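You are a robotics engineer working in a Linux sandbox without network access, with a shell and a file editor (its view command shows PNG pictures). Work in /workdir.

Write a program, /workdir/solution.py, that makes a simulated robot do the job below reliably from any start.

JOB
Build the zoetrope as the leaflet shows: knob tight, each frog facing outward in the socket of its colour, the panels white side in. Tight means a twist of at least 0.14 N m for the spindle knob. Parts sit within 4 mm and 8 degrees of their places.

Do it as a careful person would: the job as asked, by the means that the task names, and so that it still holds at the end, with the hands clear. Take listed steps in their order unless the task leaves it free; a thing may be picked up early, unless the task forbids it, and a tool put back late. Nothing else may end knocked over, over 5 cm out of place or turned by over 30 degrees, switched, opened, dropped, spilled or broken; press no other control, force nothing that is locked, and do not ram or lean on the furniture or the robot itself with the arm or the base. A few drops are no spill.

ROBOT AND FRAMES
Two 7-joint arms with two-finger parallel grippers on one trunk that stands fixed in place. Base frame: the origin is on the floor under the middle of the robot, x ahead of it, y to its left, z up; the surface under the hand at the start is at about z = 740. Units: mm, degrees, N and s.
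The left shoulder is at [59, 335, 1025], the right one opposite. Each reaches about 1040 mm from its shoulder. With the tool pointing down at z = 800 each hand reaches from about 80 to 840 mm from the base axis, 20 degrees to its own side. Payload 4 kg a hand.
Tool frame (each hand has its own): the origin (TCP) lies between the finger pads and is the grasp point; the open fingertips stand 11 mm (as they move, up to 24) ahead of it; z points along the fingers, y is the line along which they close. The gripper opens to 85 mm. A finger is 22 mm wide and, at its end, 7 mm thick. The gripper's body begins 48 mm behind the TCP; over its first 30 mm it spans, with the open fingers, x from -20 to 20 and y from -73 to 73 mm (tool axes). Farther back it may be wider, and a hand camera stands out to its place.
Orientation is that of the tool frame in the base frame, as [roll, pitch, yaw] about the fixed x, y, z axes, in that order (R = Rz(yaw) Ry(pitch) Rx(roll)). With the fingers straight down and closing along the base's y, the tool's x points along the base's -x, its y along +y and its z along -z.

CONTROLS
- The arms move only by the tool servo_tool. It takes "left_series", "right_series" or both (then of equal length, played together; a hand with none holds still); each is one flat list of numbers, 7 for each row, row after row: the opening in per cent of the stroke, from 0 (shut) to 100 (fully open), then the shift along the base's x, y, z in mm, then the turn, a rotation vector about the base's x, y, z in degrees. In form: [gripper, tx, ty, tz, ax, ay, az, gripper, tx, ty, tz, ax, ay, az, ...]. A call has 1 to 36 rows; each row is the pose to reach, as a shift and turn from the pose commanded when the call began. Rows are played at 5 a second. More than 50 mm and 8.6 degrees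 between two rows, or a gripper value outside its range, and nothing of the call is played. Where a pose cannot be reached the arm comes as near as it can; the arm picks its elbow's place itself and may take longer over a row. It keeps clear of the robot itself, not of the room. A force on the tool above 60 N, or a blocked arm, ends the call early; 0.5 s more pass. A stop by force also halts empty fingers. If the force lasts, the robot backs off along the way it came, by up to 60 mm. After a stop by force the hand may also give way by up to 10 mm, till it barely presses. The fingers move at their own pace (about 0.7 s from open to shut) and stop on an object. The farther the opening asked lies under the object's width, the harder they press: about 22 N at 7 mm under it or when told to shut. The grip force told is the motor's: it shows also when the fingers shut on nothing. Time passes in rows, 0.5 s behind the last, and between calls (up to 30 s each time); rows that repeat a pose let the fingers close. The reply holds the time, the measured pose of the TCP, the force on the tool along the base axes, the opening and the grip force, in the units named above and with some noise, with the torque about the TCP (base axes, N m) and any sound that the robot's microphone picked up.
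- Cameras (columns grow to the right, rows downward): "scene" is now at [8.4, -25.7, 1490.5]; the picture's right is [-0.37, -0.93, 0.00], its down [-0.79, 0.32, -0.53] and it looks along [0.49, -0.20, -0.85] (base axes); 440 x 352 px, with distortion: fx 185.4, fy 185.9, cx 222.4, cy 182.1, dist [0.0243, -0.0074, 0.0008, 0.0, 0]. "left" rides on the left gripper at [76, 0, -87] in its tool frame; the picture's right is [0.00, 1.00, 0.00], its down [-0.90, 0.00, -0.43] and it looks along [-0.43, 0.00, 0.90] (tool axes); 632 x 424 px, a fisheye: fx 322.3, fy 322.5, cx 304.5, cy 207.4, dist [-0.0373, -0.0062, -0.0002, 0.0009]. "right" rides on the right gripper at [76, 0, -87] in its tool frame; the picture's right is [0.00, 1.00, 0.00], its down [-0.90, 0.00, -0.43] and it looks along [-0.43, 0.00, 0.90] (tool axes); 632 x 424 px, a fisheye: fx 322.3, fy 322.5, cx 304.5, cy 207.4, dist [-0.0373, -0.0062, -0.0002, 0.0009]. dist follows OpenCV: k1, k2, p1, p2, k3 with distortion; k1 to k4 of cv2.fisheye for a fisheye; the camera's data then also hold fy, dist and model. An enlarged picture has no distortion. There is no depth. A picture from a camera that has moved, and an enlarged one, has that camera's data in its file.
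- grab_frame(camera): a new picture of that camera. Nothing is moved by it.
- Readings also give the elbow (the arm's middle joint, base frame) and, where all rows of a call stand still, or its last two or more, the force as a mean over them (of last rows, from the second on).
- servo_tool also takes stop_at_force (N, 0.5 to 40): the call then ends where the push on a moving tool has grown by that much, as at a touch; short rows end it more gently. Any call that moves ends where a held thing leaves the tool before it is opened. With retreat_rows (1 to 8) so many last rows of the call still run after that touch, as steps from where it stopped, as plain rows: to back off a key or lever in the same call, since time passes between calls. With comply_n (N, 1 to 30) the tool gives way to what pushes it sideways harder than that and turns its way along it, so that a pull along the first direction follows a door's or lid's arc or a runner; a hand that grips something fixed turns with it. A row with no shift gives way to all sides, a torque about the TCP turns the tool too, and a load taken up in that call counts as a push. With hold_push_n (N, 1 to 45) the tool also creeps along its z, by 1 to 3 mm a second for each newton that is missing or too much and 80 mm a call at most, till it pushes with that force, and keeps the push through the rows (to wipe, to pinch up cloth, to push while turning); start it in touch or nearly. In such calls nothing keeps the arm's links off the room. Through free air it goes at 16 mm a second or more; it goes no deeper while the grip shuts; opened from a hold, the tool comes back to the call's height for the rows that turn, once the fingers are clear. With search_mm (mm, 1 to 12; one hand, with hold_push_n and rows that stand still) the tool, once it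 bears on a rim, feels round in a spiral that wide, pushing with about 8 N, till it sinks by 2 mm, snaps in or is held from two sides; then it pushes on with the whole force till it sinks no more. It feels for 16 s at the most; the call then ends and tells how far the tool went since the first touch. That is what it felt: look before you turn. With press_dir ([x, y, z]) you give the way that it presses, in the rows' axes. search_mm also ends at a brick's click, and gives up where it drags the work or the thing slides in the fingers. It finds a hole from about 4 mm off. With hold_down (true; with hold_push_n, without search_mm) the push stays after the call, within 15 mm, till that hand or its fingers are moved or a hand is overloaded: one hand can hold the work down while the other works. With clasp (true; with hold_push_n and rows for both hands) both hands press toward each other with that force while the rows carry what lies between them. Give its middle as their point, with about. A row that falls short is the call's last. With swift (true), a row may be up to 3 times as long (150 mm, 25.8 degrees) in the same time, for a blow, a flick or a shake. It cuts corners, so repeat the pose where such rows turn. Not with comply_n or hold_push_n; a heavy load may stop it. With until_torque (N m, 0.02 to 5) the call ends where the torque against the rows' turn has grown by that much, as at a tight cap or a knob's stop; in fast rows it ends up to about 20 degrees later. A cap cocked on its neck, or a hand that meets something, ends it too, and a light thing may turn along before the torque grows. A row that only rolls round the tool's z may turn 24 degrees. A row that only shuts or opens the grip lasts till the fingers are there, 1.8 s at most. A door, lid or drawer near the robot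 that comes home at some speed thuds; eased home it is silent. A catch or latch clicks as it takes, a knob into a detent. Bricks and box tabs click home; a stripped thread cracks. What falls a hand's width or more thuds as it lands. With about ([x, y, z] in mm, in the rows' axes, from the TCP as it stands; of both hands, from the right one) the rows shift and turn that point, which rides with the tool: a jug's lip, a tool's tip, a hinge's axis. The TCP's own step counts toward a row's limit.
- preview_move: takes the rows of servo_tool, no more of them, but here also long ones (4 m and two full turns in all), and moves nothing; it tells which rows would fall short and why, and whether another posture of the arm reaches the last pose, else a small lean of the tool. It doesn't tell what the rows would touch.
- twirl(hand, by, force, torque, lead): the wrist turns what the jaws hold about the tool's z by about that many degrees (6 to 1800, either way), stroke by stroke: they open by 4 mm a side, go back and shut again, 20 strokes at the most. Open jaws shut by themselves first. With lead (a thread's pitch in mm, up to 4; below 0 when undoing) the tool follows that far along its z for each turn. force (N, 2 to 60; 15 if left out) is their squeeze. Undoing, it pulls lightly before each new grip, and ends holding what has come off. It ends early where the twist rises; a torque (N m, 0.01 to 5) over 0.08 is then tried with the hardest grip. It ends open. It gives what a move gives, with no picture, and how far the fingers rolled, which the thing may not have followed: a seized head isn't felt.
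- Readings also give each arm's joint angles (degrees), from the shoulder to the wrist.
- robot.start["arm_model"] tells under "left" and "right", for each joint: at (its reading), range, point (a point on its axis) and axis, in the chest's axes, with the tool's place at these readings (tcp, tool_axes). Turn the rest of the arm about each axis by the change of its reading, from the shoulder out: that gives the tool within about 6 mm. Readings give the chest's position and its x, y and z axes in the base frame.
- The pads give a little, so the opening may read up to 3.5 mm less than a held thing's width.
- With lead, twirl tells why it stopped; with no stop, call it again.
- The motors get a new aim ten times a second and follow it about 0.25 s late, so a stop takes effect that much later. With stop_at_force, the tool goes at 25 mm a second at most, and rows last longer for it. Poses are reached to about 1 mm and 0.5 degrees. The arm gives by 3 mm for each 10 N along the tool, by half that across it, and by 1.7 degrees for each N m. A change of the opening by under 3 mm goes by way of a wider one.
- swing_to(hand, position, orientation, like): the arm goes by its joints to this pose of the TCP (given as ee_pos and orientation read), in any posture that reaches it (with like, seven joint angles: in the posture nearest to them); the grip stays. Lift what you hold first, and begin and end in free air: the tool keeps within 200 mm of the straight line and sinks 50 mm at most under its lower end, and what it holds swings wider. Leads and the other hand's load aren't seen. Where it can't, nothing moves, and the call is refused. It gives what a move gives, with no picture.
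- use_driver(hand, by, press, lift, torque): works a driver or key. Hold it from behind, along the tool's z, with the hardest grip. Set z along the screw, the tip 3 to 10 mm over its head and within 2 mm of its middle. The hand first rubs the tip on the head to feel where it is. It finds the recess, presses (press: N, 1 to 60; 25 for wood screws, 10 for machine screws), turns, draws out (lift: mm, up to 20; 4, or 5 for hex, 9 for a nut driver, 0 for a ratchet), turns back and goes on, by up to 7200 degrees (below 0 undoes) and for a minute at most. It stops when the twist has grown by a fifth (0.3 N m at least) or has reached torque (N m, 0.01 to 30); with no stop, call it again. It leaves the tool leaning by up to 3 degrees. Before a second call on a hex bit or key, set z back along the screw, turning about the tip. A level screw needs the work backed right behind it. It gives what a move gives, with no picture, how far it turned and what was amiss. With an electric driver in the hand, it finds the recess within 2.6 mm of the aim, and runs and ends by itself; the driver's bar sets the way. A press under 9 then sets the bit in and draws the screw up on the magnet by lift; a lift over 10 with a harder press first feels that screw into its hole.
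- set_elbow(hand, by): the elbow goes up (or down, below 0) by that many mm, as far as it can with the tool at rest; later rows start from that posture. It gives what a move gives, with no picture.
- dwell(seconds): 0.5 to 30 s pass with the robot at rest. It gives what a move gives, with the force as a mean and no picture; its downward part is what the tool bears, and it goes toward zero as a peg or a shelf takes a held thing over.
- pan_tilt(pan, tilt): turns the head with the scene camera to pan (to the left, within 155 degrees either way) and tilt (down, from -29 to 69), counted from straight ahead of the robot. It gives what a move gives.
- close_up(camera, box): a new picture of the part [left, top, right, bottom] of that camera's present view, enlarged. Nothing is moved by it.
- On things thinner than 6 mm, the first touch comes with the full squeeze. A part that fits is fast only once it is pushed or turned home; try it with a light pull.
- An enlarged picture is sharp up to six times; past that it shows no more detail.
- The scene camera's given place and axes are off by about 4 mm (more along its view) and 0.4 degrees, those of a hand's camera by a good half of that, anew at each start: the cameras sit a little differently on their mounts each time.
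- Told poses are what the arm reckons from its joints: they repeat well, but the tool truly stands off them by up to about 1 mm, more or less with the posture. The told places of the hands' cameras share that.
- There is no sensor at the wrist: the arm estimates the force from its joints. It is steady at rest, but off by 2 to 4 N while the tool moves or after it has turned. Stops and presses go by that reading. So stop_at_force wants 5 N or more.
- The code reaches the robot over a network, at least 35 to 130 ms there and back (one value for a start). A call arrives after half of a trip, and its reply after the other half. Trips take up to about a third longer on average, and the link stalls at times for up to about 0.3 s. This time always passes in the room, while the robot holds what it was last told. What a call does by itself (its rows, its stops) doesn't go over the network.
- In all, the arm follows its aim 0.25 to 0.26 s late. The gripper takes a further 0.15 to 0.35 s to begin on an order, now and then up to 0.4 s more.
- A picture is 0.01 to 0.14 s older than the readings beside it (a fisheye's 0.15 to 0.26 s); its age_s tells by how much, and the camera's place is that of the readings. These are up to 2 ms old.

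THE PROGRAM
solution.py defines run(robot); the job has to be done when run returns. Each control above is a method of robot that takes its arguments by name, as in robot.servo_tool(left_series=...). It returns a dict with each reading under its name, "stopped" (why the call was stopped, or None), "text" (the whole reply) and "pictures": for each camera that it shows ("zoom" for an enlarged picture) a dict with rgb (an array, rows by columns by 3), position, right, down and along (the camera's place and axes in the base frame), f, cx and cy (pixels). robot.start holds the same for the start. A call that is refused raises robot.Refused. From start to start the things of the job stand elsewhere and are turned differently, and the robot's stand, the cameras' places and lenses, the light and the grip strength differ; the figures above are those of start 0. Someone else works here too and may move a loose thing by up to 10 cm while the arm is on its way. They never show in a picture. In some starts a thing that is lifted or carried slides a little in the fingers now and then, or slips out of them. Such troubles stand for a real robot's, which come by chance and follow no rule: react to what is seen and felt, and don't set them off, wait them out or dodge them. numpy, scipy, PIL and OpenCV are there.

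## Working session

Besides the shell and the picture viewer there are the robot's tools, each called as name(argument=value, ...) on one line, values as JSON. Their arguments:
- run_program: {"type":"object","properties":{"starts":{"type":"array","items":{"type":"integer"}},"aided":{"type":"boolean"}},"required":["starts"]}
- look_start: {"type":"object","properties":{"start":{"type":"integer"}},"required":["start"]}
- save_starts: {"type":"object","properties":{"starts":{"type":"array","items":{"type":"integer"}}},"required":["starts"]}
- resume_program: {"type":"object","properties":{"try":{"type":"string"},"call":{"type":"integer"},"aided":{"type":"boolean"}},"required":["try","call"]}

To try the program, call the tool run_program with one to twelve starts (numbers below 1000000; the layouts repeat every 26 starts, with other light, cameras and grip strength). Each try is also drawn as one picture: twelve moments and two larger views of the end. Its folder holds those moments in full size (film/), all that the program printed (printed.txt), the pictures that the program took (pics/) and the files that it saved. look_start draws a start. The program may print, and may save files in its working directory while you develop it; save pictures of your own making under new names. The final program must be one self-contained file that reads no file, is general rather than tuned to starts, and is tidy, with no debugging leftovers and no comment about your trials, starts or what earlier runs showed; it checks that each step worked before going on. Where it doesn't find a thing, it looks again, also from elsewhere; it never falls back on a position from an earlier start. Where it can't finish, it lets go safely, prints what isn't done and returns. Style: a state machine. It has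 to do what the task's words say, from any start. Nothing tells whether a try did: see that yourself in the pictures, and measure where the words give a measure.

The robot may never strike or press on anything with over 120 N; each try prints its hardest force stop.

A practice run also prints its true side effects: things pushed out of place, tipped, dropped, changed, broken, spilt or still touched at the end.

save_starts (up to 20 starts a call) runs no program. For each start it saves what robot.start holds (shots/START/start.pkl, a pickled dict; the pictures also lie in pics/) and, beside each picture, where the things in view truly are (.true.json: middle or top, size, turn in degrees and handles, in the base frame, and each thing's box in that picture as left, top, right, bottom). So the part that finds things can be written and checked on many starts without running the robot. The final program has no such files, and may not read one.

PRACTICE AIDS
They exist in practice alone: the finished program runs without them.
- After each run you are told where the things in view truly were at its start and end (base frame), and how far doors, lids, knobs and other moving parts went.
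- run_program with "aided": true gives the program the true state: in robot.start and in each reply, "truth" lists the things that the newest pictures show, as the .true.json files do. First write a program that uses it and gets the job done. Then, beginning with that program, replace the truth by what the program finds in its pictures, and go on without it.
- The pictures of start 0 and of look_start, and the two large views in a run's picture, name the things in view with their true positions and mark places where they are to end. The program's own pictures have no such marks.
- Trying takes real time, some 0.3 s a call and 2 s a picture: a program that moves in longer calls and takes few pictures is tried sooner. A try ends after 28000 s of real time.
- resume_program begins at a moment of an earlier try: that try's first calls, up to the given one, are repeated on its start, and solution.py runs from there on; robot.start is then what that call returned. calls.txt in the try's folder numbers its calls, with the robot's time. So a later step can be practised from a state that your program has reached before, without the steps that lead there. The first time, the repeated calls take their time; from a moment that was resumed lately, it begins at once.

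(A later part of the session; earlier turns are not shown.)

View /workdir/runs/033_start150/film.png

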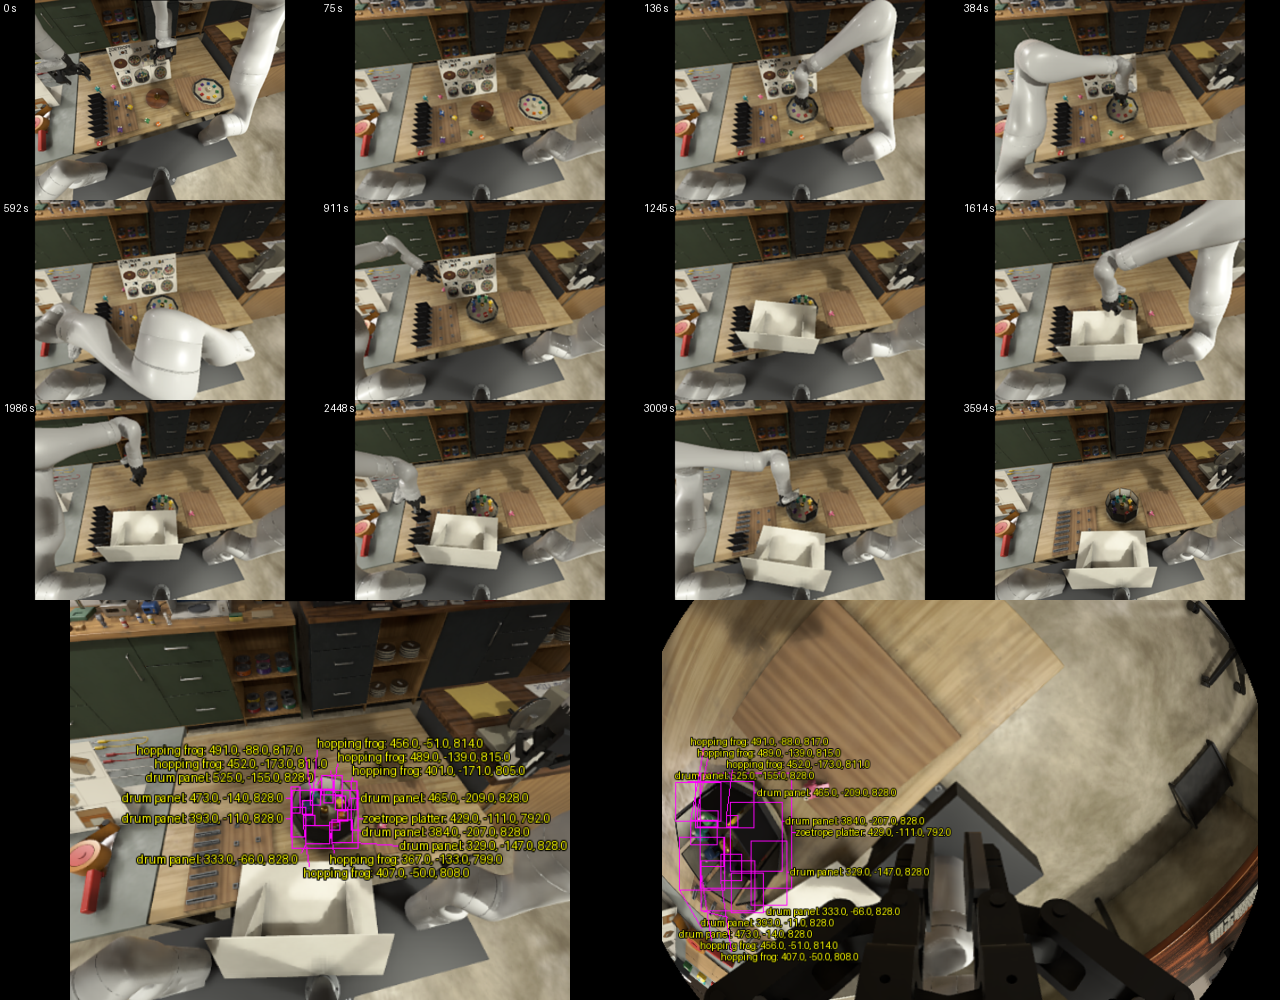

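```bash
cd /workdir; md5sum solution.py backup/solution_033.py; ls runs | tail -15; ls runs/033_start150 runs/033_start150/film; cat runs/033_start150/printed.txt; cat tools/shw.py
```

```text
599649f4d1e5f0176cf5d10434a327fd  solution.py
599649f4d1e5f0176cf5d10434a327fd  backup/solution_033.py
030_start149
031_start140
032_start142
033_start150
033_start151
033_start152
033_start153
033_start154
033_start155
033_start156
033_start157
033_start158
033_start159
033_start160
033_start161
runs/033_start150:
calls.txt
film
film.png
pics
printed.txt
solution.py

runs/033_start150/film:
00_0s.png
01_75s.png
02_136s.png
03_384s.png
04_592s.png
05_911s.png
06_1245s.png
07_1614s.png
08_1986s.png
09_2448s.png
10_3009s.png
11_3594s.png
pick: the fingers shut to 25 mm, which is not the pink frog
make_room: there is no way to take the red frog
locate: the pink frog is not where it was
carry: the platter was not seen on the spindle
inspect: the platter was not seen on the spindle
carry: the platter was not seen on the spindle
carry: the platter was not seen on the spindle
carry: the platter was not seen on the spindle
carry: the platter was not seen on the spindle
set_aside: the right arm fell short by 6 mm and 1 degrees
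carry: the right arm fell short by 19 mm and 2 degrees
carry: the right arm stopped in row 5 (right hand): the arm was blocked (hand on something outside); the commanded pose is now the measured one
carry: the right arm stopped in row 3 (right hand): the arm was blocked (hand on something outside); the commanded pose is now the measured one
locate: the platter was not seen on the spindle
locate: the platter was not seen on the spindle
locate: the platter was not seen on the spindle
locate: the platter was not seen on the spindle
locate: the platter was not seen on the spindle
locate: the platter was not seen on the spindle
locate: the platter was not seen on the spindle
locate: the platter was not seen on the spindle
locate: the orange frog is not where it was
locate: the red frog is not where it was
locate: the orange frog is not where it was
locate: the red frog is not where it was
locate: the red frog is not where it was
locate: the red frog is not where it was
locate: the red frog is not where it was
search: the red frog is nowhere to be seen
pick: the panel 1 is not where it was
locate: the panel 1 is not where it was
locate: the panel 1 is not where it was
locate: the panel 5 is not where it was
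locate: the panel 6 is not where it was
locate: the panel 7 is not where it was
locate: the panel 8 is not where it was
locate: the panel 8 is not where it was
locate: the panel 4 is not where it was
locate: the panel 4 is not where it was
locate: the panel 2 is not where it was
insert: the panel 6 ended 23 mm above its seat
insert: the panel 6 ended 25 mm above its seat
locate: the panel 6 is not where it was
insert: the panel 6 ended 22 mm above its seat
insert: the panel 6 ended 22 mm above its seat
insert: the panel 6 ended 22 mm above its seat
locate: the right arm fell short by 14 mm and 1 degrees
locate: the right arm fell short by 3 mm and 1 degrees
pick: the fingers shut to 0 mm, which is not the panel 3
locate: the panel 3 is not where it was
locate: the panel 3 is not where it was
release: the panel 3 is not seen in its seat
locate: the panel 5 is not where it was
locate: the panel 1 is not where it was
Not done: red frog, pink frog.
"""shw.py RUN START N... : sheet of raw zoom pictures"""
from lib import *
d='/workdir/runs/%03d_start%d/pics/'%(int(sys.argv[1]),int(sys.argv[2]))
ims=[np.array(Image.open(d+'%03d_zoom.png'%int(n)).convert('RGB')) for n in sys.argv[3:]]
sheet('a',ims,int(os.environ.get('C',4)),float(os.environ.get('S',.6)),sys.argv[3:])
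```

```bash
cd /workdir; wc -l runs/033_start150/calls.txt; awk '{print}' runs/033_start150/calls.txt | cut -c1-220 | head -5; grep -n "" runs/033_start150/calls.txt | cut -c1-200 | awk -F'[ :]' '{print}' | sed -n '1,3p'; ls runs/033_start150/pics | wc -l
```

```text
1962 runs/033_start150/calls.txt
1 0.1 s grab_frame
2 6.5 s servo_tool
3 9.7 s servo_tool
4 9.8 s grab_frame
5 10.3 s grab_frame
1:1 0.1 s grab_frame
2:2 6.5 s servo_tool
3:3 9.7 s servo_tool
1280
```

```bash
cd /workdir; cat tools/lib.py; ls tools src; wc -l src/*.py
```

```text
import glob,json,sys,os,pickle,time
for _f in sorted(glob.glob('/workdir/src/*.py')): exec(compile(open(_f).read(),_f,'exec'))
from PIL import Image
np.set_printoptions(precision=2,suppress=True,linewidth=170)
def loadpic(f):
    d=json.load(open(f[:-4]+'.json'));d['rgb']=np.array(Image.open(f).convert('RGB'));return d
def rundir(n): return glob.glob('/workdir/runs/%03d_*'%n)[0]
def zooms(n): return sorted(glob.glob(rundir(n)+'/pics/*zoom.png'),key=lambda f:int(os.path.basename(f).split('_')[0]))
def draw(view,pts,im=None,col=(0,255,0),r=1):
    im=view.rgb.copy() if im is None else im
    for u in view.project(np.asarray(pts).reshape(-1,3)):
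        if np.abs(u).max()<5000: cv2.circle(im,tuple(int(v) for v in np.round(u*16)),int(16*r),col,-1,cv2.LINE_AA,4)
    return im
def sheet(out,ims,cols=3,scale=1.0,labels=None):
    ims=[cv2.resize(i if i.ndim==3 else np.dstack([i]*3),None,fx=scale,fy=scale,interpolation=cv2.INTER_AREA if scale<1 else cv2.INTER_CUBIC) for i in ims]
    h=max(i.shape[0] for i in ims);w=max(i.shape[1] for i in ims);cols=min(cols,len(ims))
    W=np.zeros((h*((len(ims)+cols-1)//cols),w*cols,3),np.uint8)
    for k,i in enumerate(ims):
        W[h*(k//cols):h*(k//cols)+i.shape[0],w*(k%cols):w*(k%cols)+i.shape[1]]=i
        cv2.putText(W,str(labels[k] if labels else k),(w*(k%cols)+3,h*(k//cols)+13),0,0.45,(255,255,0),1,cv2.LINE_AA)
    Image.fromarray(W).save('/workdir/pics/'+out+'.png')
def dataset(n=14):
    for d in sorted(glob.glob('/workdir/runs/%03d_*'%n)):
        Z=sorted(glob.glob(d+'/pics/*zoom.png'));D=pickle.load(open(d+'/data.pkl','rb'));D['dir']=d;D['start']=int(d.split('start')[1]);D['Z']=Z
        D['view']=lambda i,D=D:View(loadpic(D['Z'][i]),Pose(*D['cal'][D['log'][i][1]][:2]) if D['log'][i][1]!='scene' else Pose())
        yield D
HT={43:0,53:1,65:2,75:3,79:4,72:5,60:6,48:7}
def allviews(): return pickle.load(open('/tmp/views.pkl','rb'))
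def V(d): return View({**d['pic'],'rgb':np.array(Image.open(d['file']).convert('RGB'))},Pose(*d['err']))
def TOOL(d): return Pose(Rotation.from_euler('xyz',d['tool'][0],degrees=True).as_matrix(),d['tool'][1])
src:
00_head.py
10_geometry.py
15_colour.py
20_robot.py
30_parts.py
40_vision.py
45_scene.py
50_plan.py
60_machine.py

tools:
base.py
c1.py
c2.py
c3.py
cal8.pkl
cal8f.pkl
collect.py
debug.py
drop.py
drop2.py
ed.py
exp.sh
f1.py
final.sh
fit1.py
fit2.py
fit3.py
fit4.py
fit5.py
fit6.py
fit7.py
g1.py
g2.py
h1.py
h2.py
h3.py
h4.py
h5.py
h6.py
h7.py
k1.py
k2.py
k3.py
k4.py
k5.py
k6.py
k7.py
k8.py
k9.py
kin.py
lastloc.py
lib.py
mont.py
moves.py
one.py
p1.py
p10.py
p11.py
p12.py
p2.py
p3.py
p4.py
p5.py
p6.py
p7.py
p8.py
p9.py
pics.py
replay.py
rerun.py
res.sh
s1.py
s2.py
s3.py
sb.sh
shw.py
sim.py
slides.py
st.sh
t1.py
t2.py
tq.sh
tr.sh
truth.py
v1.py
w1.py
w2.py
w3.py
w4.py
w5.py
x.py
    18 src/00_head.py
   469 src/10_geometry.py
    67 src/15_colour.py
   245 src/20_robot.py
   396 src/30_parts.py
   432 src/40_vision.py
   277 src/45_scene.py
   362 src/50_plan.py
   626 src/60_machine.py
  2892 total
```

```bash
cd /workdir; cat src/60_machine.py
```

```text
# --------------------------------------------------------------------------
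# The state machine
# --------------------------------------------------------------------------

TIGHT = 0.14        # N m that the knob must take.
PATIENCE = 12       # Setbacks after which a part is given up.
SLACK = 4.0         # A part that bears on something within so much of its seat's bottom is taken to be in.
MISREADINGS = (ValueError, IndexError, ArithmeticError, cv2.error)


class State(Enum):
    PREPARE = auto()
    SURVEY = auto()
    CHOOSE = auto()
    SEARCH = auto()
    LOCATE = auto()
    PLAN = auto()
    SPIN = auto()
    DRAG = auto()
    MAKE_ROOM = auto()
    PICK = auto()
    SET_ASIDE = auto()
    OFFER = auto()
    TAKE_OVER = auto()
    CARRY = auto()
    INSERT = auto()
    TIGHTEN = auto()
    RELEASE = auto()
    INSPECT = auto()
    RECOVER = auto()
    FINISH = auto()
    DONE = auto()


LOOKING = {State.PREPARE, State.SURVEY, State.CHOOSE, State.SEARCH, State.LOCATE, State.PLAN, State.MAKE_ROOM,
           State.INSPECT}
AFTER_PICK = {Way.DIRECT: State.CARRY, Way.HANDED: State.OFFER, Way.ASIDE: State.SET_ASIDE}


class Builder:
    """Each state is the method of its name; it returns the next state, or raises a Setback."""

    def __init__(self, robot):
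        self.rig, self.scene = Rig(robot), Scene()
        self.planner = Planner(self.rig, self.scene)
        self.arms = list(self.rig.arms.values())
        self.arm = self.rig.arms["right"]
        self.part = None            # The part that is worked on,
        self.aside = False          # whether it is only to be moved out of the way,
        self.plans = []             # the ways to do so, the chosen one first,
        self.held = None            # and its pose in the tool frame while self.arm holds it.
        self.surveyed = False
        self.inspected = True       # Nothing has been built in since the last inspection.
        self.shaken = False         # A mishap since then may have knocked something that is built in.
        self.setbacks = 0

    def run(self):
        state = State.PREPARE
        while state is not State.DONE:
            state = self.step(state)
        missing = [part.name for part in self.scene.parts if not part.fitted]
        print(f"Not done: {', '.join(missing)}." if missing else "The zoetrope is built.")

    def step(self, state):
        try:
            return getattr(self, state.name.lower())()
        except (Setback, self.rig.robot.Refused) + MISREADINGS as trouble:
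            print(f"{state.name.lower()}: {trouble}")
            self.shaken |= state not in LOOKING and self.scene.knob.fitted
            return {State.RECOVER: State.CHOOSE, State.FINISH: State.DONE}.get(state, State.RECOVER)

    # Moves and looks that several states share.

    def load(self, arm):
        """The part that an arm holds and its pose in the tool frame, if any."""
        return (self.part, self.held) if self.held and arm is self.arm else ()

    def go(self, arm, courses, again=True):
        """Takes an arm to the start of the first course of poses that it can follow; returns that course's number."""
        for number, course in enumerate(courses):
            rows = self.planner.route(arm, course[0], *self.load(arm))
            if rows and arm.can_follow(rows, course[1:]):
                arm.follow(rows)
                return number
        if arm.parked or not courses or not again:
            raise NoWay(f"the {arm.side} arm finds no way")
        self.park(arm)
        return self.go(arm, courses, again=False)

    def park(self, arm):
        if not arm.parked:
            arm.follow(self.planner.route(arm, arm.park, *self.load(arm)) or arm.way_home())
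        if arm.drift > 25:
            arm.swing(arm.park)

    def use(self, arm):
        """Makes room for an arm."""
        self.park(self.rig.other(arm))
        if arm.drift > 90 and not self.load(arm):
            self.park(arm)

    def overview(self):
        """The table from the head camera, drawn as if seen from above at a pixel per mm."""
        for arm in self.arms:
            self.park(arm)
        tiles = [self.rig.head.zoom(block((x - 185, x + 185), (y - 185, y + 185), [TABLE]))
                 for x in (320, 680) for y in (-670, -320, 30, 380)]
        x, y, z = tiles[0].pose.p
        return redrawn(tiles, -EY, -UP, z - TABLE, (620 - y, 950 - x), (1470, 820))

    def look_twice(self, arm, thing, point, distance, radii, face=UP):
        """Two pictures of a point from a hand camera, showing so much around it."""
        self.use(arm)
        pairs = self.planner.viewpoints(arm, thing, point, distance, face)
        second = pairs[self.go(arm, pairs)][1]
        views = [arm.camera.zoom(ball(point, radii[0]))]
        arm.move(second)
        return views + [arm.camera.zoom(ball(point, radii[1]))]

    def nearest_arm(self, point):
        return min(self.arms, key=lambda arm: abs(norm((point - arm.shoulder)[:2]) - 430) + 80 * arm.parked)

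    def look_at_platter(self, arm):
        platter = self.scene.platter
        view = arm.camera.zoom(platter.pose(platter.clouds[0]))
        load = self.part.clouds if self.load(arm) else []
        self.scene.measure_platter([view], [(arm.pose @ self.held)(cloud) for cloud in load])

    def look_at_part(self, arm, expected, how):
        """Measures the part near an expected pose; tells whether it is there."""
        part = self.part
        view = arm.camera.zoom(ball(expected(part.middle), part.size + 8))
        axes = fingers_down(arm.pose.yaw) if arm.pose.tilt > STEEP else arm.pose.R
        pose, merit = self.scene.remeasure([view], part, expected, axes, how)
        part.pose = pose if merit > 0.75 * part.sure else expected
        return merit > 0.75 * part.sure

    def look_at_load(self):
        """Measures how the part sits in the hand; tells whether it was made out."""
        arm, part = self.arm, self.part
        if not self.holding():
            raise Setback(f"the {part.name} is no longer in the hand")
        seen = self.look_at_part(arm, arm.pose @ self.held, BY_THE_HIPS if isinstance(part, Frog) else IN_HAND)
        self.held = arm.pose.inv() @ part.pose
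        return seen

    def holding(self):
        return self.held is not None and self.arm.width > self.arm.opening + 1.5

    def take(self, arm, grasp, how):
        """From the standoff: looks at the part once more, closes in and grips. Returns its pose in the tool frame."""
        part, place = self.part, self.part.place
        if not self.look_at_part(arm, part.pose, how) or norm(part.place - place) > 6:
            raise Setback(f"the {part.name} is not where it was")
        tool = part.pose @ grasp.tool
        part.fumbles += (grasp,)
        arm.move(backed(tool, 0.7 * STANDOFF), 8)
        if arm.feel(backed(tool, 5), 8, 4.0):
            raise Setback(f"the fingers met something on the way to the {part.name}")
        if arm.feel(backed(tool, -grasp.probe), 8):
            arm.move(backed(arm.pose, max(1.5, tip_ahead(grasp.width) - tip_ahead(grasp.opening) - 0.7)))
        arm.grip(max(0.0, grasp.width - grasp.leeway - 3.5))
        if abs(arm.width - grasp.width) > grasp.leeway:
            raise Setback(f"the fingers shut to {arm.width:.0f} mm, which is not the {part.name}")
        part.fumbles, off = (), arm.pose.inv() @ tool
        return Pose(turn(turn_vector(off.R) * EY), off.p * (1, 0, 1)) @ grasp.tool.inv()

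    def let_go(self, arm, distance=STANDOFF):
        if arm.opening < arm.width - 1:
            arm.grip(arm.width + PLAY)
        arm.move(backed(arm.pose, distance), 10)

    def over_seat(self, height):
        """The tool pose that holds the part so high above the point where it enters its seat."""
        seat = self.planner.seat_for(self.arm, self.part, self.plans[0].station, self.held.inv())
        return seat.shifted(UP * (self.part.travel + height)) @ self.held.inv()

    # The states.

    def prepare(self):
        """Parks the arms, and corrects each hand camera by how it sees its own fingers."""
        for arm in self.arms:
            if arm.width < STROKE - 1:
                arm.grip(STROKE)
            fits = [mount_error(arm.camera.frame(), arm.pose, arm.width)]
            if not arm.parked:
                arm.follow(arm.way_home())
            self.park(arm)
            fits.append(mount_error(arm.camera.frame(), arm.pose, arm.width))
            good = [np.r_[fit.pose.p, turn_vector(fit.pose.R)] for fit in fits if fit.merit > 0.8]
            if not good:
                arm.move(Pose(arm.pose.R, (420, 250 * arm.sign, 1090)))
                raise Setback(f"the {arm.side} camera does not show the fingers clearly")
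            arm.camera.error = Pose().nudged(np.mean(good, 0))
            arm.camera.balance(arm.camera.frame(), arm.pose(pad_points(arm.width)))
        self.rig.call("pan_tilt", pan=-12, tilt=57)
        self.rig.head.frame()
        return State.SURVEY

    def survey(self):
        """Finds everything with the head camera, then measures the foot and the rack from close by."""
        scene, head = self.scene, self.rig.head
        front = head.zoom(ball((700, -130, 900), 370))
        scene.spot_fixture(front, scene.leaflet, (480, 900), (-450, 200), np.arange(-20, 21, 2.5))
        head.balance(front, scene.leaflet.pose(Leaflet.CLOUD), Leaflet.PAPER)
        top = self.overview()
        scene.spot_fixture(top, scene.foot, (230, 750), (-450, 200), [0])
        scene.spot_fixture(top, scene.rack, (300, 700), (40, 480), np.arange(-10, 11, 2))
        scene.fill_rack()
        rough = scene.foot.pose
        self.measure_foot(self.rig.arms["right"])
        shift = (scene.foot.pose.p - rough.p) * (1, 1, 0)
        head.error = head.error.shifted(shift @ head.lens.told.R)
        for seen in (top, scene.leaflet, scene.rack):
            seen.pose = seen.pose.shifted(shift)
        scene.platter.pose, _ = scene.spot(top, scene.platter)
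        if not scene.platter.pose:
            raise Setback("the platter was not found")
        scene.spot_board(top)
        scene.refresh(top)
        views = self.look_twice(self.rig.arms["left"], scene.rack, scene.rack.pose((30, 0, 110)), 230, (190, 190))
        scene.rack.pose, _ = fit_pose(views, scene.rack.edges, scene.rack.pose, (8, 5, 3, 1.5), LEVEL)
        scene.fill_rack()
        for view in views:
            scene.refresh(view)
        self.surveyed = True
        return State.CHOOSE

    def measure_foot(self, arm):
        """Measures the foot from close by; returns a view of all that the platter will cover."""
        foot = self.scene.foot
        views = self.look_twice(arm, foot, foot.pose(UP * Foot.COLLAR), 250, (175, 100))
        x, y, _ = foot.pose.p
        rough, _ = find_fixture(views[0], foot, (x - 120, x + 120), (y - 120, y + 120), [0])
        pose, merit = fit_pose(views, foot.edges, rough, (3, 1.5, 0.8), (0, 0, 0.3, 30, 30, 30))
        if merit < 0.35:
            raise Setback("the foot was not found")
        foot.pose = pose
        return views[0]

    def choose(self):
        """Picks the next part, in the leaflet's order."""
        scene, planner = self.scene, self.planner
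        if not self.surveyed or self.setbacks > 8 * PATIENCE:
            return State.PREPARE if self.setbacks < 3 else State.FINISH
        if self.held:
            return State.RECOVER
        waiting = []
        for stage in scene.stages:
            waiting = [part for part in stage if not part.fitted and part.setbacks < PATIENCE]
            if waiting or (len(stage) == 1 and not stage[0].fitted):
                break
        self.part = None
        uncovered = all(part.pose and not scene.near_platter(part) for part in waiting)
        if (self.shaken and uncovered) or (not self.inspected and waiting in ([], scene.panels)):
            return State.INSPECT
        if not waiting:
            return State.FINISH
        blocking = self.blocking()
        self.aside, waiting = bool(blocking), blocking or waiting
        seen = [part for part in waiting if part.pose]
        if not seen:
            self.part = waiting[0]
            return State.SEARCH
        best = {part: (planner.plans(part, self.aside) or [Plan(90, self.nearest_arm(part.place), None)])[0]
                for part in seen}
        self.part = min(seen, key=lambda part: self.turn_of(part, best[part]))
        self.arm = best[self.part].arm
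        return State.LOCATE

    def blocking(self):
        return [part for part in self.planner.blocking() if part.setbacks < PATIENCE]

    def turn_of(self, part, plan):
        """Sorts parts: first those that may be in the way, then those that are low, easy and far from the edge."""
        urgency = 150 * self.scene.near_platter(part) + 100 * bool(part.falls) * (part.setbacks < PATIENCE / 2)
        rank = plan.cost + part.middle[2] + 15 * (part.setbacks // 3) - urgency
        return round(rank / 2), -self.scene.from_edge(part.place)

    def search(self):
        """Looks for a lost part with the head camera, then with the hands: where it fell, and all over the table."""
        scene, part = self.scene, self.part
        top = self.overview()
        scene.refresh(top, part)
        fit = scene.spot(top, part)
        bearing = 137 * part.setbacks
        likely = itertools.product([*part.falls[-1:], scene.foot.pose.p], (UP, level(bearing), level(bearing + 90)))
        all_over = itertools.product(scene.rack.pose(block((-60, 160), (-230, -20, -600), [0])), [UP])
        for (x, y, _), face in itertools.chain(likely, all_over):
            point = np.array([x, y, TABLE + 80]) + 30 * level(bearing)
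            if fit.merit < 0.7:
                with contextlib.suppress(Setback):
                    views = self.look_twice(self.nearest_arm(point), None, point, 230, (180, 180), face)
                    fits = [scene.stray_panel(views, part)] if isinstance(part, Panel) else []
                    fit = best_fit([fit] + fits + [scene.spot(view, part) for view in views])
        if fit.merit < part.sure / 3:
            part.setbacks += 2
            raise Setback(f"the {part.name} is nowhere to be seen")
        part.pose, part.merit = fit
        return State.CHOOSE

    def locate(self):
        """Measures the part from two sides with the hand that is to take it; it may turn out to be home."""
        scene, part = self.scene, self.part
        if part is scene.platter and not self.aside:
            scene.refresh(self.measure_foot(self.arm))
            if self.blocking():
                return State.CHOOSE
        views = self.look_twice(self.arm, part, part.place, 200 + part.size / 2, (part.size / 2 + 115, part.size + 15))
        scene.refresh(views[0], part)
        place, near_platter = part.place, scene.near_platter(part)
        if near_platter:
            self.look_at_platter(self.arm)
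        fit = scene.measure(views, part)
        if near_platter and part is not scene.knob:
            nearest = min(scene.stations(part), key=lambda station: norm(scene.seat(part, station).p - place))
< truncated lines 317-331 >
... part."""
        part = self.part
        self.plans = self.planner.plans(part, self.aside)
        if not self.plans:
            part.barred = ()
            return State.DRAG if isinstance(part, Panel) else State.MAKE_ROOM
        if isinstance(part, Panel) and len(part.fumbles) > 1 and any(self.planner.drags(part)):
            return State.DRAG
        return State.SPIN if self.plans[0].spin else State.PICK

    def spin(self):
        """Turns the platter by its hub, so that the seat comes into reach."""
        platter, angle = self.scene.platter, self.plans[0].spin
        free = [self.rig.other(self.arm)] if self.held else [self.arm, self.rig.other(self.arm)]
        arm = next((arm for arm in free if self.planner.hub_turns(arm, angle)), free[0])
        tools, half = self.planner.hub_turns(arm, angle), Pose(turn(-UP * angle / 2))
        self.use(arm)
        arm.opening = Platter.HUB_GRASP.opening
        tool = tools[self.go(arm, [[backed(tool, 80), tool, tool @ half, tool @ half @ half] for tool in tools])]
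        on_hub = platter.pose.inv() @ tool
        self.look_at_platter(arm)
        tool = platter.pose @ on_hub
        arm.move(backed(tool, 60), 10)
        if arm.feel(tool, 8, 4.0):
            raise Setback("the fingers met something on the way to the hub")
        arm.grip(Platter.HUB_GRASP.width - 4)
        arm.follow(arm.leg(tool, tool @ half) + arm.leg(tool @ half, tool @ half @ half))
        self.let_go(arm, 80)
        self.scene.place_platter(platter.pose @ Pose(turn(UP * angle)))
        self.look_at_platter(arm)
        self.part.setbacks += 0.5
        return State.CARRY if self.held else State.PLAN

    def drag(self):
        """Draws a panel that lies where the fingers have no room into the open, with the fingertips on its face."""
        part = self.part
        touch, goal = next(self.planner.drags(part), (None, None))
        if not touch:
            raise Setback(f"there is no way to take the {part.name}")
        self.arm = arm = touch.arm
        tool = part.pose @ touch.grasp.tool
        self.use(arm)
        self.go(arm, [[backed(tool, STANDOFF), tool, goal @ touch.grasp.tool]])
        arm.grip(touch.grasp.opening)
        if arm.feel(backed(tool, 8), 8, 4.0) or not arm.feel(backed(tool, -10), 6, 1.0):
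            raise Setback(f"the fingers did not come to rest on the {part.name}")
        arm.play(arm.leg(arm.pose, goal @ part.pose.inv() @ arm.pose, 6)[:36], hold_push_n=8)
        part.pose, part.fumbles = goal, ()
        part.setbacks += 1
        self.let_go(arm)
        return State.CHOOSE

    def make_room(self):
        """Turns to a built-in part that must come out again, as it keeps the fingers from one that fell beside it."""
        neighbour = self.planner.hindrance(self.part)
        if not neighbour:
            raise Setback(f"there is no way to take the {self.part.name}")
        self.part.setbacks += 1
        self.part, self.aside, neighbour.fitted = neighbour, True, False
        return State.PLAN

    def pick(self):
        """Takes the part from where it stands or lies."""
        part, plans = self.part, [plan for plan in self.plans if not plan.spin]
        self.arm = arm = plans[0].arm
        own = one_per_grasp([plan for plan in plans if plan.arm is arm], 8)
        self.use(arm)
        tools = [part.pose @ plan.grasp.tool for plan in own]
        try:
            self.plans = [own[self.go(arm, [[backed(tool, STANDOFF), tool] for tool in tools])]]
        except NoWay:
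            part.barred += (arm,)
            return State.PLAN
        arm.grip(self.plans[0].grasp.opening)
        self.held, part.barred = self.take(arm, self.plans[0].grasp, AT_REST), ()
        if part is self.scene.knob and self.scene.platter.fitted and self.scene.on_spindle(part):
            return State.TIGHTEN
        if arm.feel(arm.pose.shifted(UP * 20), 20, 4.0):
            self.held = None if self.holding() else self.held
            raise Setback(f"the {part.name} does not come free")
        return AFTER_PICK[self.plans[0].way]

    def set_aside(self):
        """Puts the part down where it is not in the way and can be taken anew."""
        arm, part = self.arm, self.part
        self.use(arm)
        part.pose = arm.pose @ self.held
        spots = self.planner.free_spots(arm, part, self.held)
        tools = [spot @ self.held.inv() for spot in spots]
        spot = spots[self.go(arm, [[tool.shifted(UP * 40), tool] for tool in tools])]
        if spot.tilt < 10:
            self.look_at_load()
        tool = spot @ self.held.inv()
        arm.move(tool.shifted(UP * 30), 8)
        arm.feel(tool.shifted(-UP * 6), 6, 1.5)
        part.pose, self.held = arm.pose @ self.held, None
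        part.setbacks += 0.5
        arm.grip(arm.width + PLAY * (2 if isinstance(part, Frog) else 1))
        self.let_go(arm)
        return State.CHOOSE

    def offer(self):
        """Holds the part out to the other hand, which looks how it is held."""
        giver, part = self.arm, self.part
        taker = self.rig.other(giver)
        self.use(giver)
        meetings = self.planner.meetings(giver, part, self.held)
        _, grasp = meetings[self.go(giver, [[pose @ self.held.inv()] for pose, _ in meetings])]
        part.pose = giver.pose @ self.held
        taker.opening, views = grasp.opening, []
        for lookout in lookouts(part, part.pose @ grasp.tool):
            if not self.holding():
                raise Setback(f"the {part.name} is no longer in the hand")
            self.go(taker, [[lookout]])
            views.append(taker.camera.zoom(ball(part.place, part.size + 15)))
        expected, (pose, merit) = part.pose, self.scene.measure_offered(views, part, giver.pose)
        if merit > 0.75 * part.sure:
            part.pose, self.held = pose, giver.pose.inv() @ pose
        if merit < 0.75 * part.sure or isinstance(part, Panel) and (merit < 0.55 or band_contrast(views, pose) < 1.4):
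            raise Setback(f"the {part.name} was not made out in the hand")
        if any(np.less(grasp.tool.gap(self.held.inv()), (8, 12)).all() for grasp in part.grasps()):
            self.plans = [self.plans[0]._replace(way=Way.DIRECT)]
            return State.CARRY
        if angle_between(expected.R[:, 2], pose.R[:, 2]) > 45:
            part.setbacks += 0.5
            return State.OFFER if part.setbacks < PATIENCE else State.SET_ASIDE
        return State.TAKE_OVER

    def take_over(self):
        """The other hand takes the part that is held out to it."""
        giver, part = self.arm, self.part
        taker = self.rig.other(giver)
        plans = self.planner.within_reach(part, self.planner.takeovers(giver, part, self.held))
        tools = [part.pose @ plan.grasp.tool for plan in plans]
        plan = plans[self.go(taker, [[backed(tool, STANDOFF), tool] for tool in tools])]
        taker.grip(plan.grasp.opening)
        self.held = self.take(taker, plan.grasp, MEASURED)
        self.arm, self.plans = taker, [plan]
        self.let_go(giver, 2 * STANDOFF)
        return AFTER_PICK[plan.way]

    def carry(self):
        """Brings the part over its seat, and measures both on the way down."""
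        arm, part, scene = self.arm, self.part, self.scene
        self.use(arm)
        if part is scene.platter:
            view = self.rig.head.zoom(ball(scene.foot.pose.p, 220))
            if scene.foot_has_moved(view):
                raise Setback("the foot is not where it was")
            scene.refresh(view)
            if any(other is not part for other in self.blocking()):
                raise Setback("the platter's place is not clear")
        picks = [Plan(0, arm, self.plans[0].grasp._replace(tool=self.held.inv()))]
        plans = self.planner.ways_in(part, picks, 2.0)
        if not plans:
            raise Setback(f"the {arm.side} arm cannot bring the {part.name} to its seat")
        self.plans = plans
        if plans[0].spin:
            return State.SPIN
        seat = scene.seat(part, plans[0].station)
        beside = part.sidestep * seat.R[:, 0]
        above = self.over_seat(CRUISE - seat.p[2] - part.travel).shifted(beside)
        try:
            self.go(arm, [[above, self.over_seat(-part.travel)]])
        except NoWay:
            self.plans = self.planner.after_spin(part, picks, -0.5) or plans
            if not self.plans[0].spin:
                raise
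            return State.SPIN
        for height in (14, 6):
            if scene.platter.fitted:
                self.look_at_platter(arm)
            self.look_at_load()
            if part is scene.knob and self.held.tilt < 174:
                return State.SET_ASIDE
            arm.move(self.over_seat(height).shifted(beside * (height > 10)), 10)
        return State.INSERT

    def insert(self):
        """Lowers the part into its seat. If it catches, it is lifted and tried a little to each side."""
        arm, part = self.arm, self.part
        shift, slack = np.zeros(3), SLACK + part.travel * (part is self.scene.knob)
        for bearing in (0, 180, 90, 270, 0):
            height = self.lower(shift, slack)
            if height < slack:
                return State.TIGHTEN if part is self.scene.knob else State.RELEASE
            arm.feel(arm.pose.shifted(UP * max(3.0, part.travel + 5 - height)), 20)
            shift, slack = level(arm.pose.yaw + bearing) * (1.0 if height < part.travel - 1 else 2.4), slack + 0.6
        raise Setback(f"the {part.name} ended {height:.0f} mm above its seat")

    def lower(self, shift, slack):
        """Lowers the part, in short steps at first, until it bears on something; returns its height over its seat."""
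        arm, part = self.arm, self.part
        seat, bottom = self.scene.seat(part, self.plans[0].station), self.over_seat(-part.travel - 13).shifted(shift)
        for height in (3.5, 1.0):
            arm.feel(self.over_seat(height).shifted(shift), 7)
        heights = [np.inf]
        while len(heights) < 2 or slack < heights[-1] < heights[-2] - 1:
            if not arm.feel(bottom, 7, max(1.0, part.travel / 25)):
                raise Setback(f"the {part.name} found nothing to bear on")
            heights.append((arm.pose @ self.held).p[2] - seat.p[2])
        if heights[-1] > slack or isinstance(part, Frog):
            if not self.look_at_load():
                raise Setback(f"the {part.name} has turned in the fingers")
        part.pose = arm.pose @ self.held
        return part.pose.p[2] - seat.p[2]

    def tighten(self):
        """Screws the knob down until it stops, and measures the twist that it takes."""
        arm, knob = self.arm, self.part
        self.held = None
        for count in range(8):
            reply = self.rig.call("twirl", hand=arm.side, by=720, lead=Knob.LEAD, torque=1.4 * TIGHT)
            arm.opening, seat = arm.width, self.scene.seat(knob, None)
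            if arm.width < Knob.TWIST_GRASP.width + 3:
                arm.grip(Knob.TWIST_GRASP.opening)
            arm.move(Pose(fingers_down(arm.pose.yaw), seat(Knob.TWIST_GRASP.tool.p)))
            rest = knob.pose.p[2] - seat.p[2] - Knob.LEAD * reply["fingers rolled"] / 360
            if not self.look_at_part(arm, seat.shifted(UP * max(0.0, rest)), SEATED):
                raise Setback("the knob is no longer on the spindle")
            if (reply["stopped"] or count > 2) and self.scene.is_home(knob, None) and self.twist(arm) > 1.2 * TIGHT:
                return State.RELEASE
        raise Setback("the knob does not get tight")

    def twist(self, arm):
        """Turns the knob against its stop with the hardest grip; returns the highest torque that it took."""
        opening, loaded = arm.opening, []
        idle = arm.steady_torque(6)
        arm.grip(0)
        while len(loaded) < 16 and max(loaded, default=idle) - idle < 2 * TIGHT:
            arm.play([arm.pose @ Pose(turn(UP * 3.0))] * 2)
            loaded.append(arm.steady_torque(2))
        arm.grip(opening)
        return max(loaded) - (idle + arm.steady_torque(6)) / 2

    def release(self):
        """Lets go, draws back and looks whether the part stayed home."""
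        arm, part, scene = self.arm, self.part, self.scene
        self.held, self.inspected = None, False
        self.let_go(arm, STANDOFF + 30 * (part is scene.platter))
        if isinstance(part, Panel):
            with contextlib.suppress(Setback):
                arm.move(arm.pose.shifted(50 * part.pose.R[:, 0]), 15)
        if part is not scene.platter:
            self.look_at_platter(arm)
        if not scene.check_seat([arm.camera.zoom(ball(part.place, part.size + 8))], part, self.plans[0].station):
            raise Setback(f"the {part.name} is not seen in its seat")
        scene.place_platter(Pose.upright(scene.platter.pose.p, scene.platter.pose.yaw))
        return State.CHOOSE

    def inspect(self):
        """Looks over all that is built in; a part that is not seen in its seat gets a closer look."""
        scene, self.inspected, self.shaken = self.scene, True, False
        self.arm = self.nearest_arm(scene.platter.place)
        views = self.look_twice(self.arm, scene.platter, scene.platter.pose(UP * 70), 240, (125, 125))
        scene.measure_platter(views, [])
        for part in scene.frogs + scene.panels:
            if part.fitted and not scene.check_seat(views, part, part.station):
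                part.setbacks += 1
        return State.CHOOSE

    def recover(self):
        """Gets the hands clear after a setback. A part that is still held is tried again, then put down."""
        arm, part = self.arm, self.part
        self.setbacks += 1
        if part:
            part.setbacks += 1
        if self.held and not self.holding():
            part.falls += (arm.pose.p,)
            part.pose, part.merit, self.held = None, 0.0, None
        for free in self.arms:
            if not free.parked and not self.load(free):
                self.let_go(free, STANDOFF * (free.pose.p[2] < CRUISE + 180))
        if not self.held:
            return State.SEARCH if part and not part.pose and part.setbacks < PATIENCE / 2 else State.CHOOSE
        if part.setbacks > PATIENCE + 2:
            return State.FINISH
        arm.move(raised(arm.pose, laden(arm.width, part, self.held), CRUISE), 10)
        if part is self.scene.platter or part.setbacks >= PATIENCE or int(part.setbacks) % 4 == 3:
            return State.SET_ASIDE
        return AFTER_PICK[self.plans[0].way]

    def finish(self):
        """Lowers and lets go of whatever is still held, and takes both hands away."""
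        if self.holding():
            while not self.arm.feel(self.arm.pose.shifted(-UP * 60), 7, 4.0) and self.arm.pose.p[2] > TABLE + 30:
                pass
            self.held = None
            self.let_go(self.arm)
        for arm in self.arms:
            self.park(arm)
        return State.DONE


def run(robot):
    Builder(robot).run()
```

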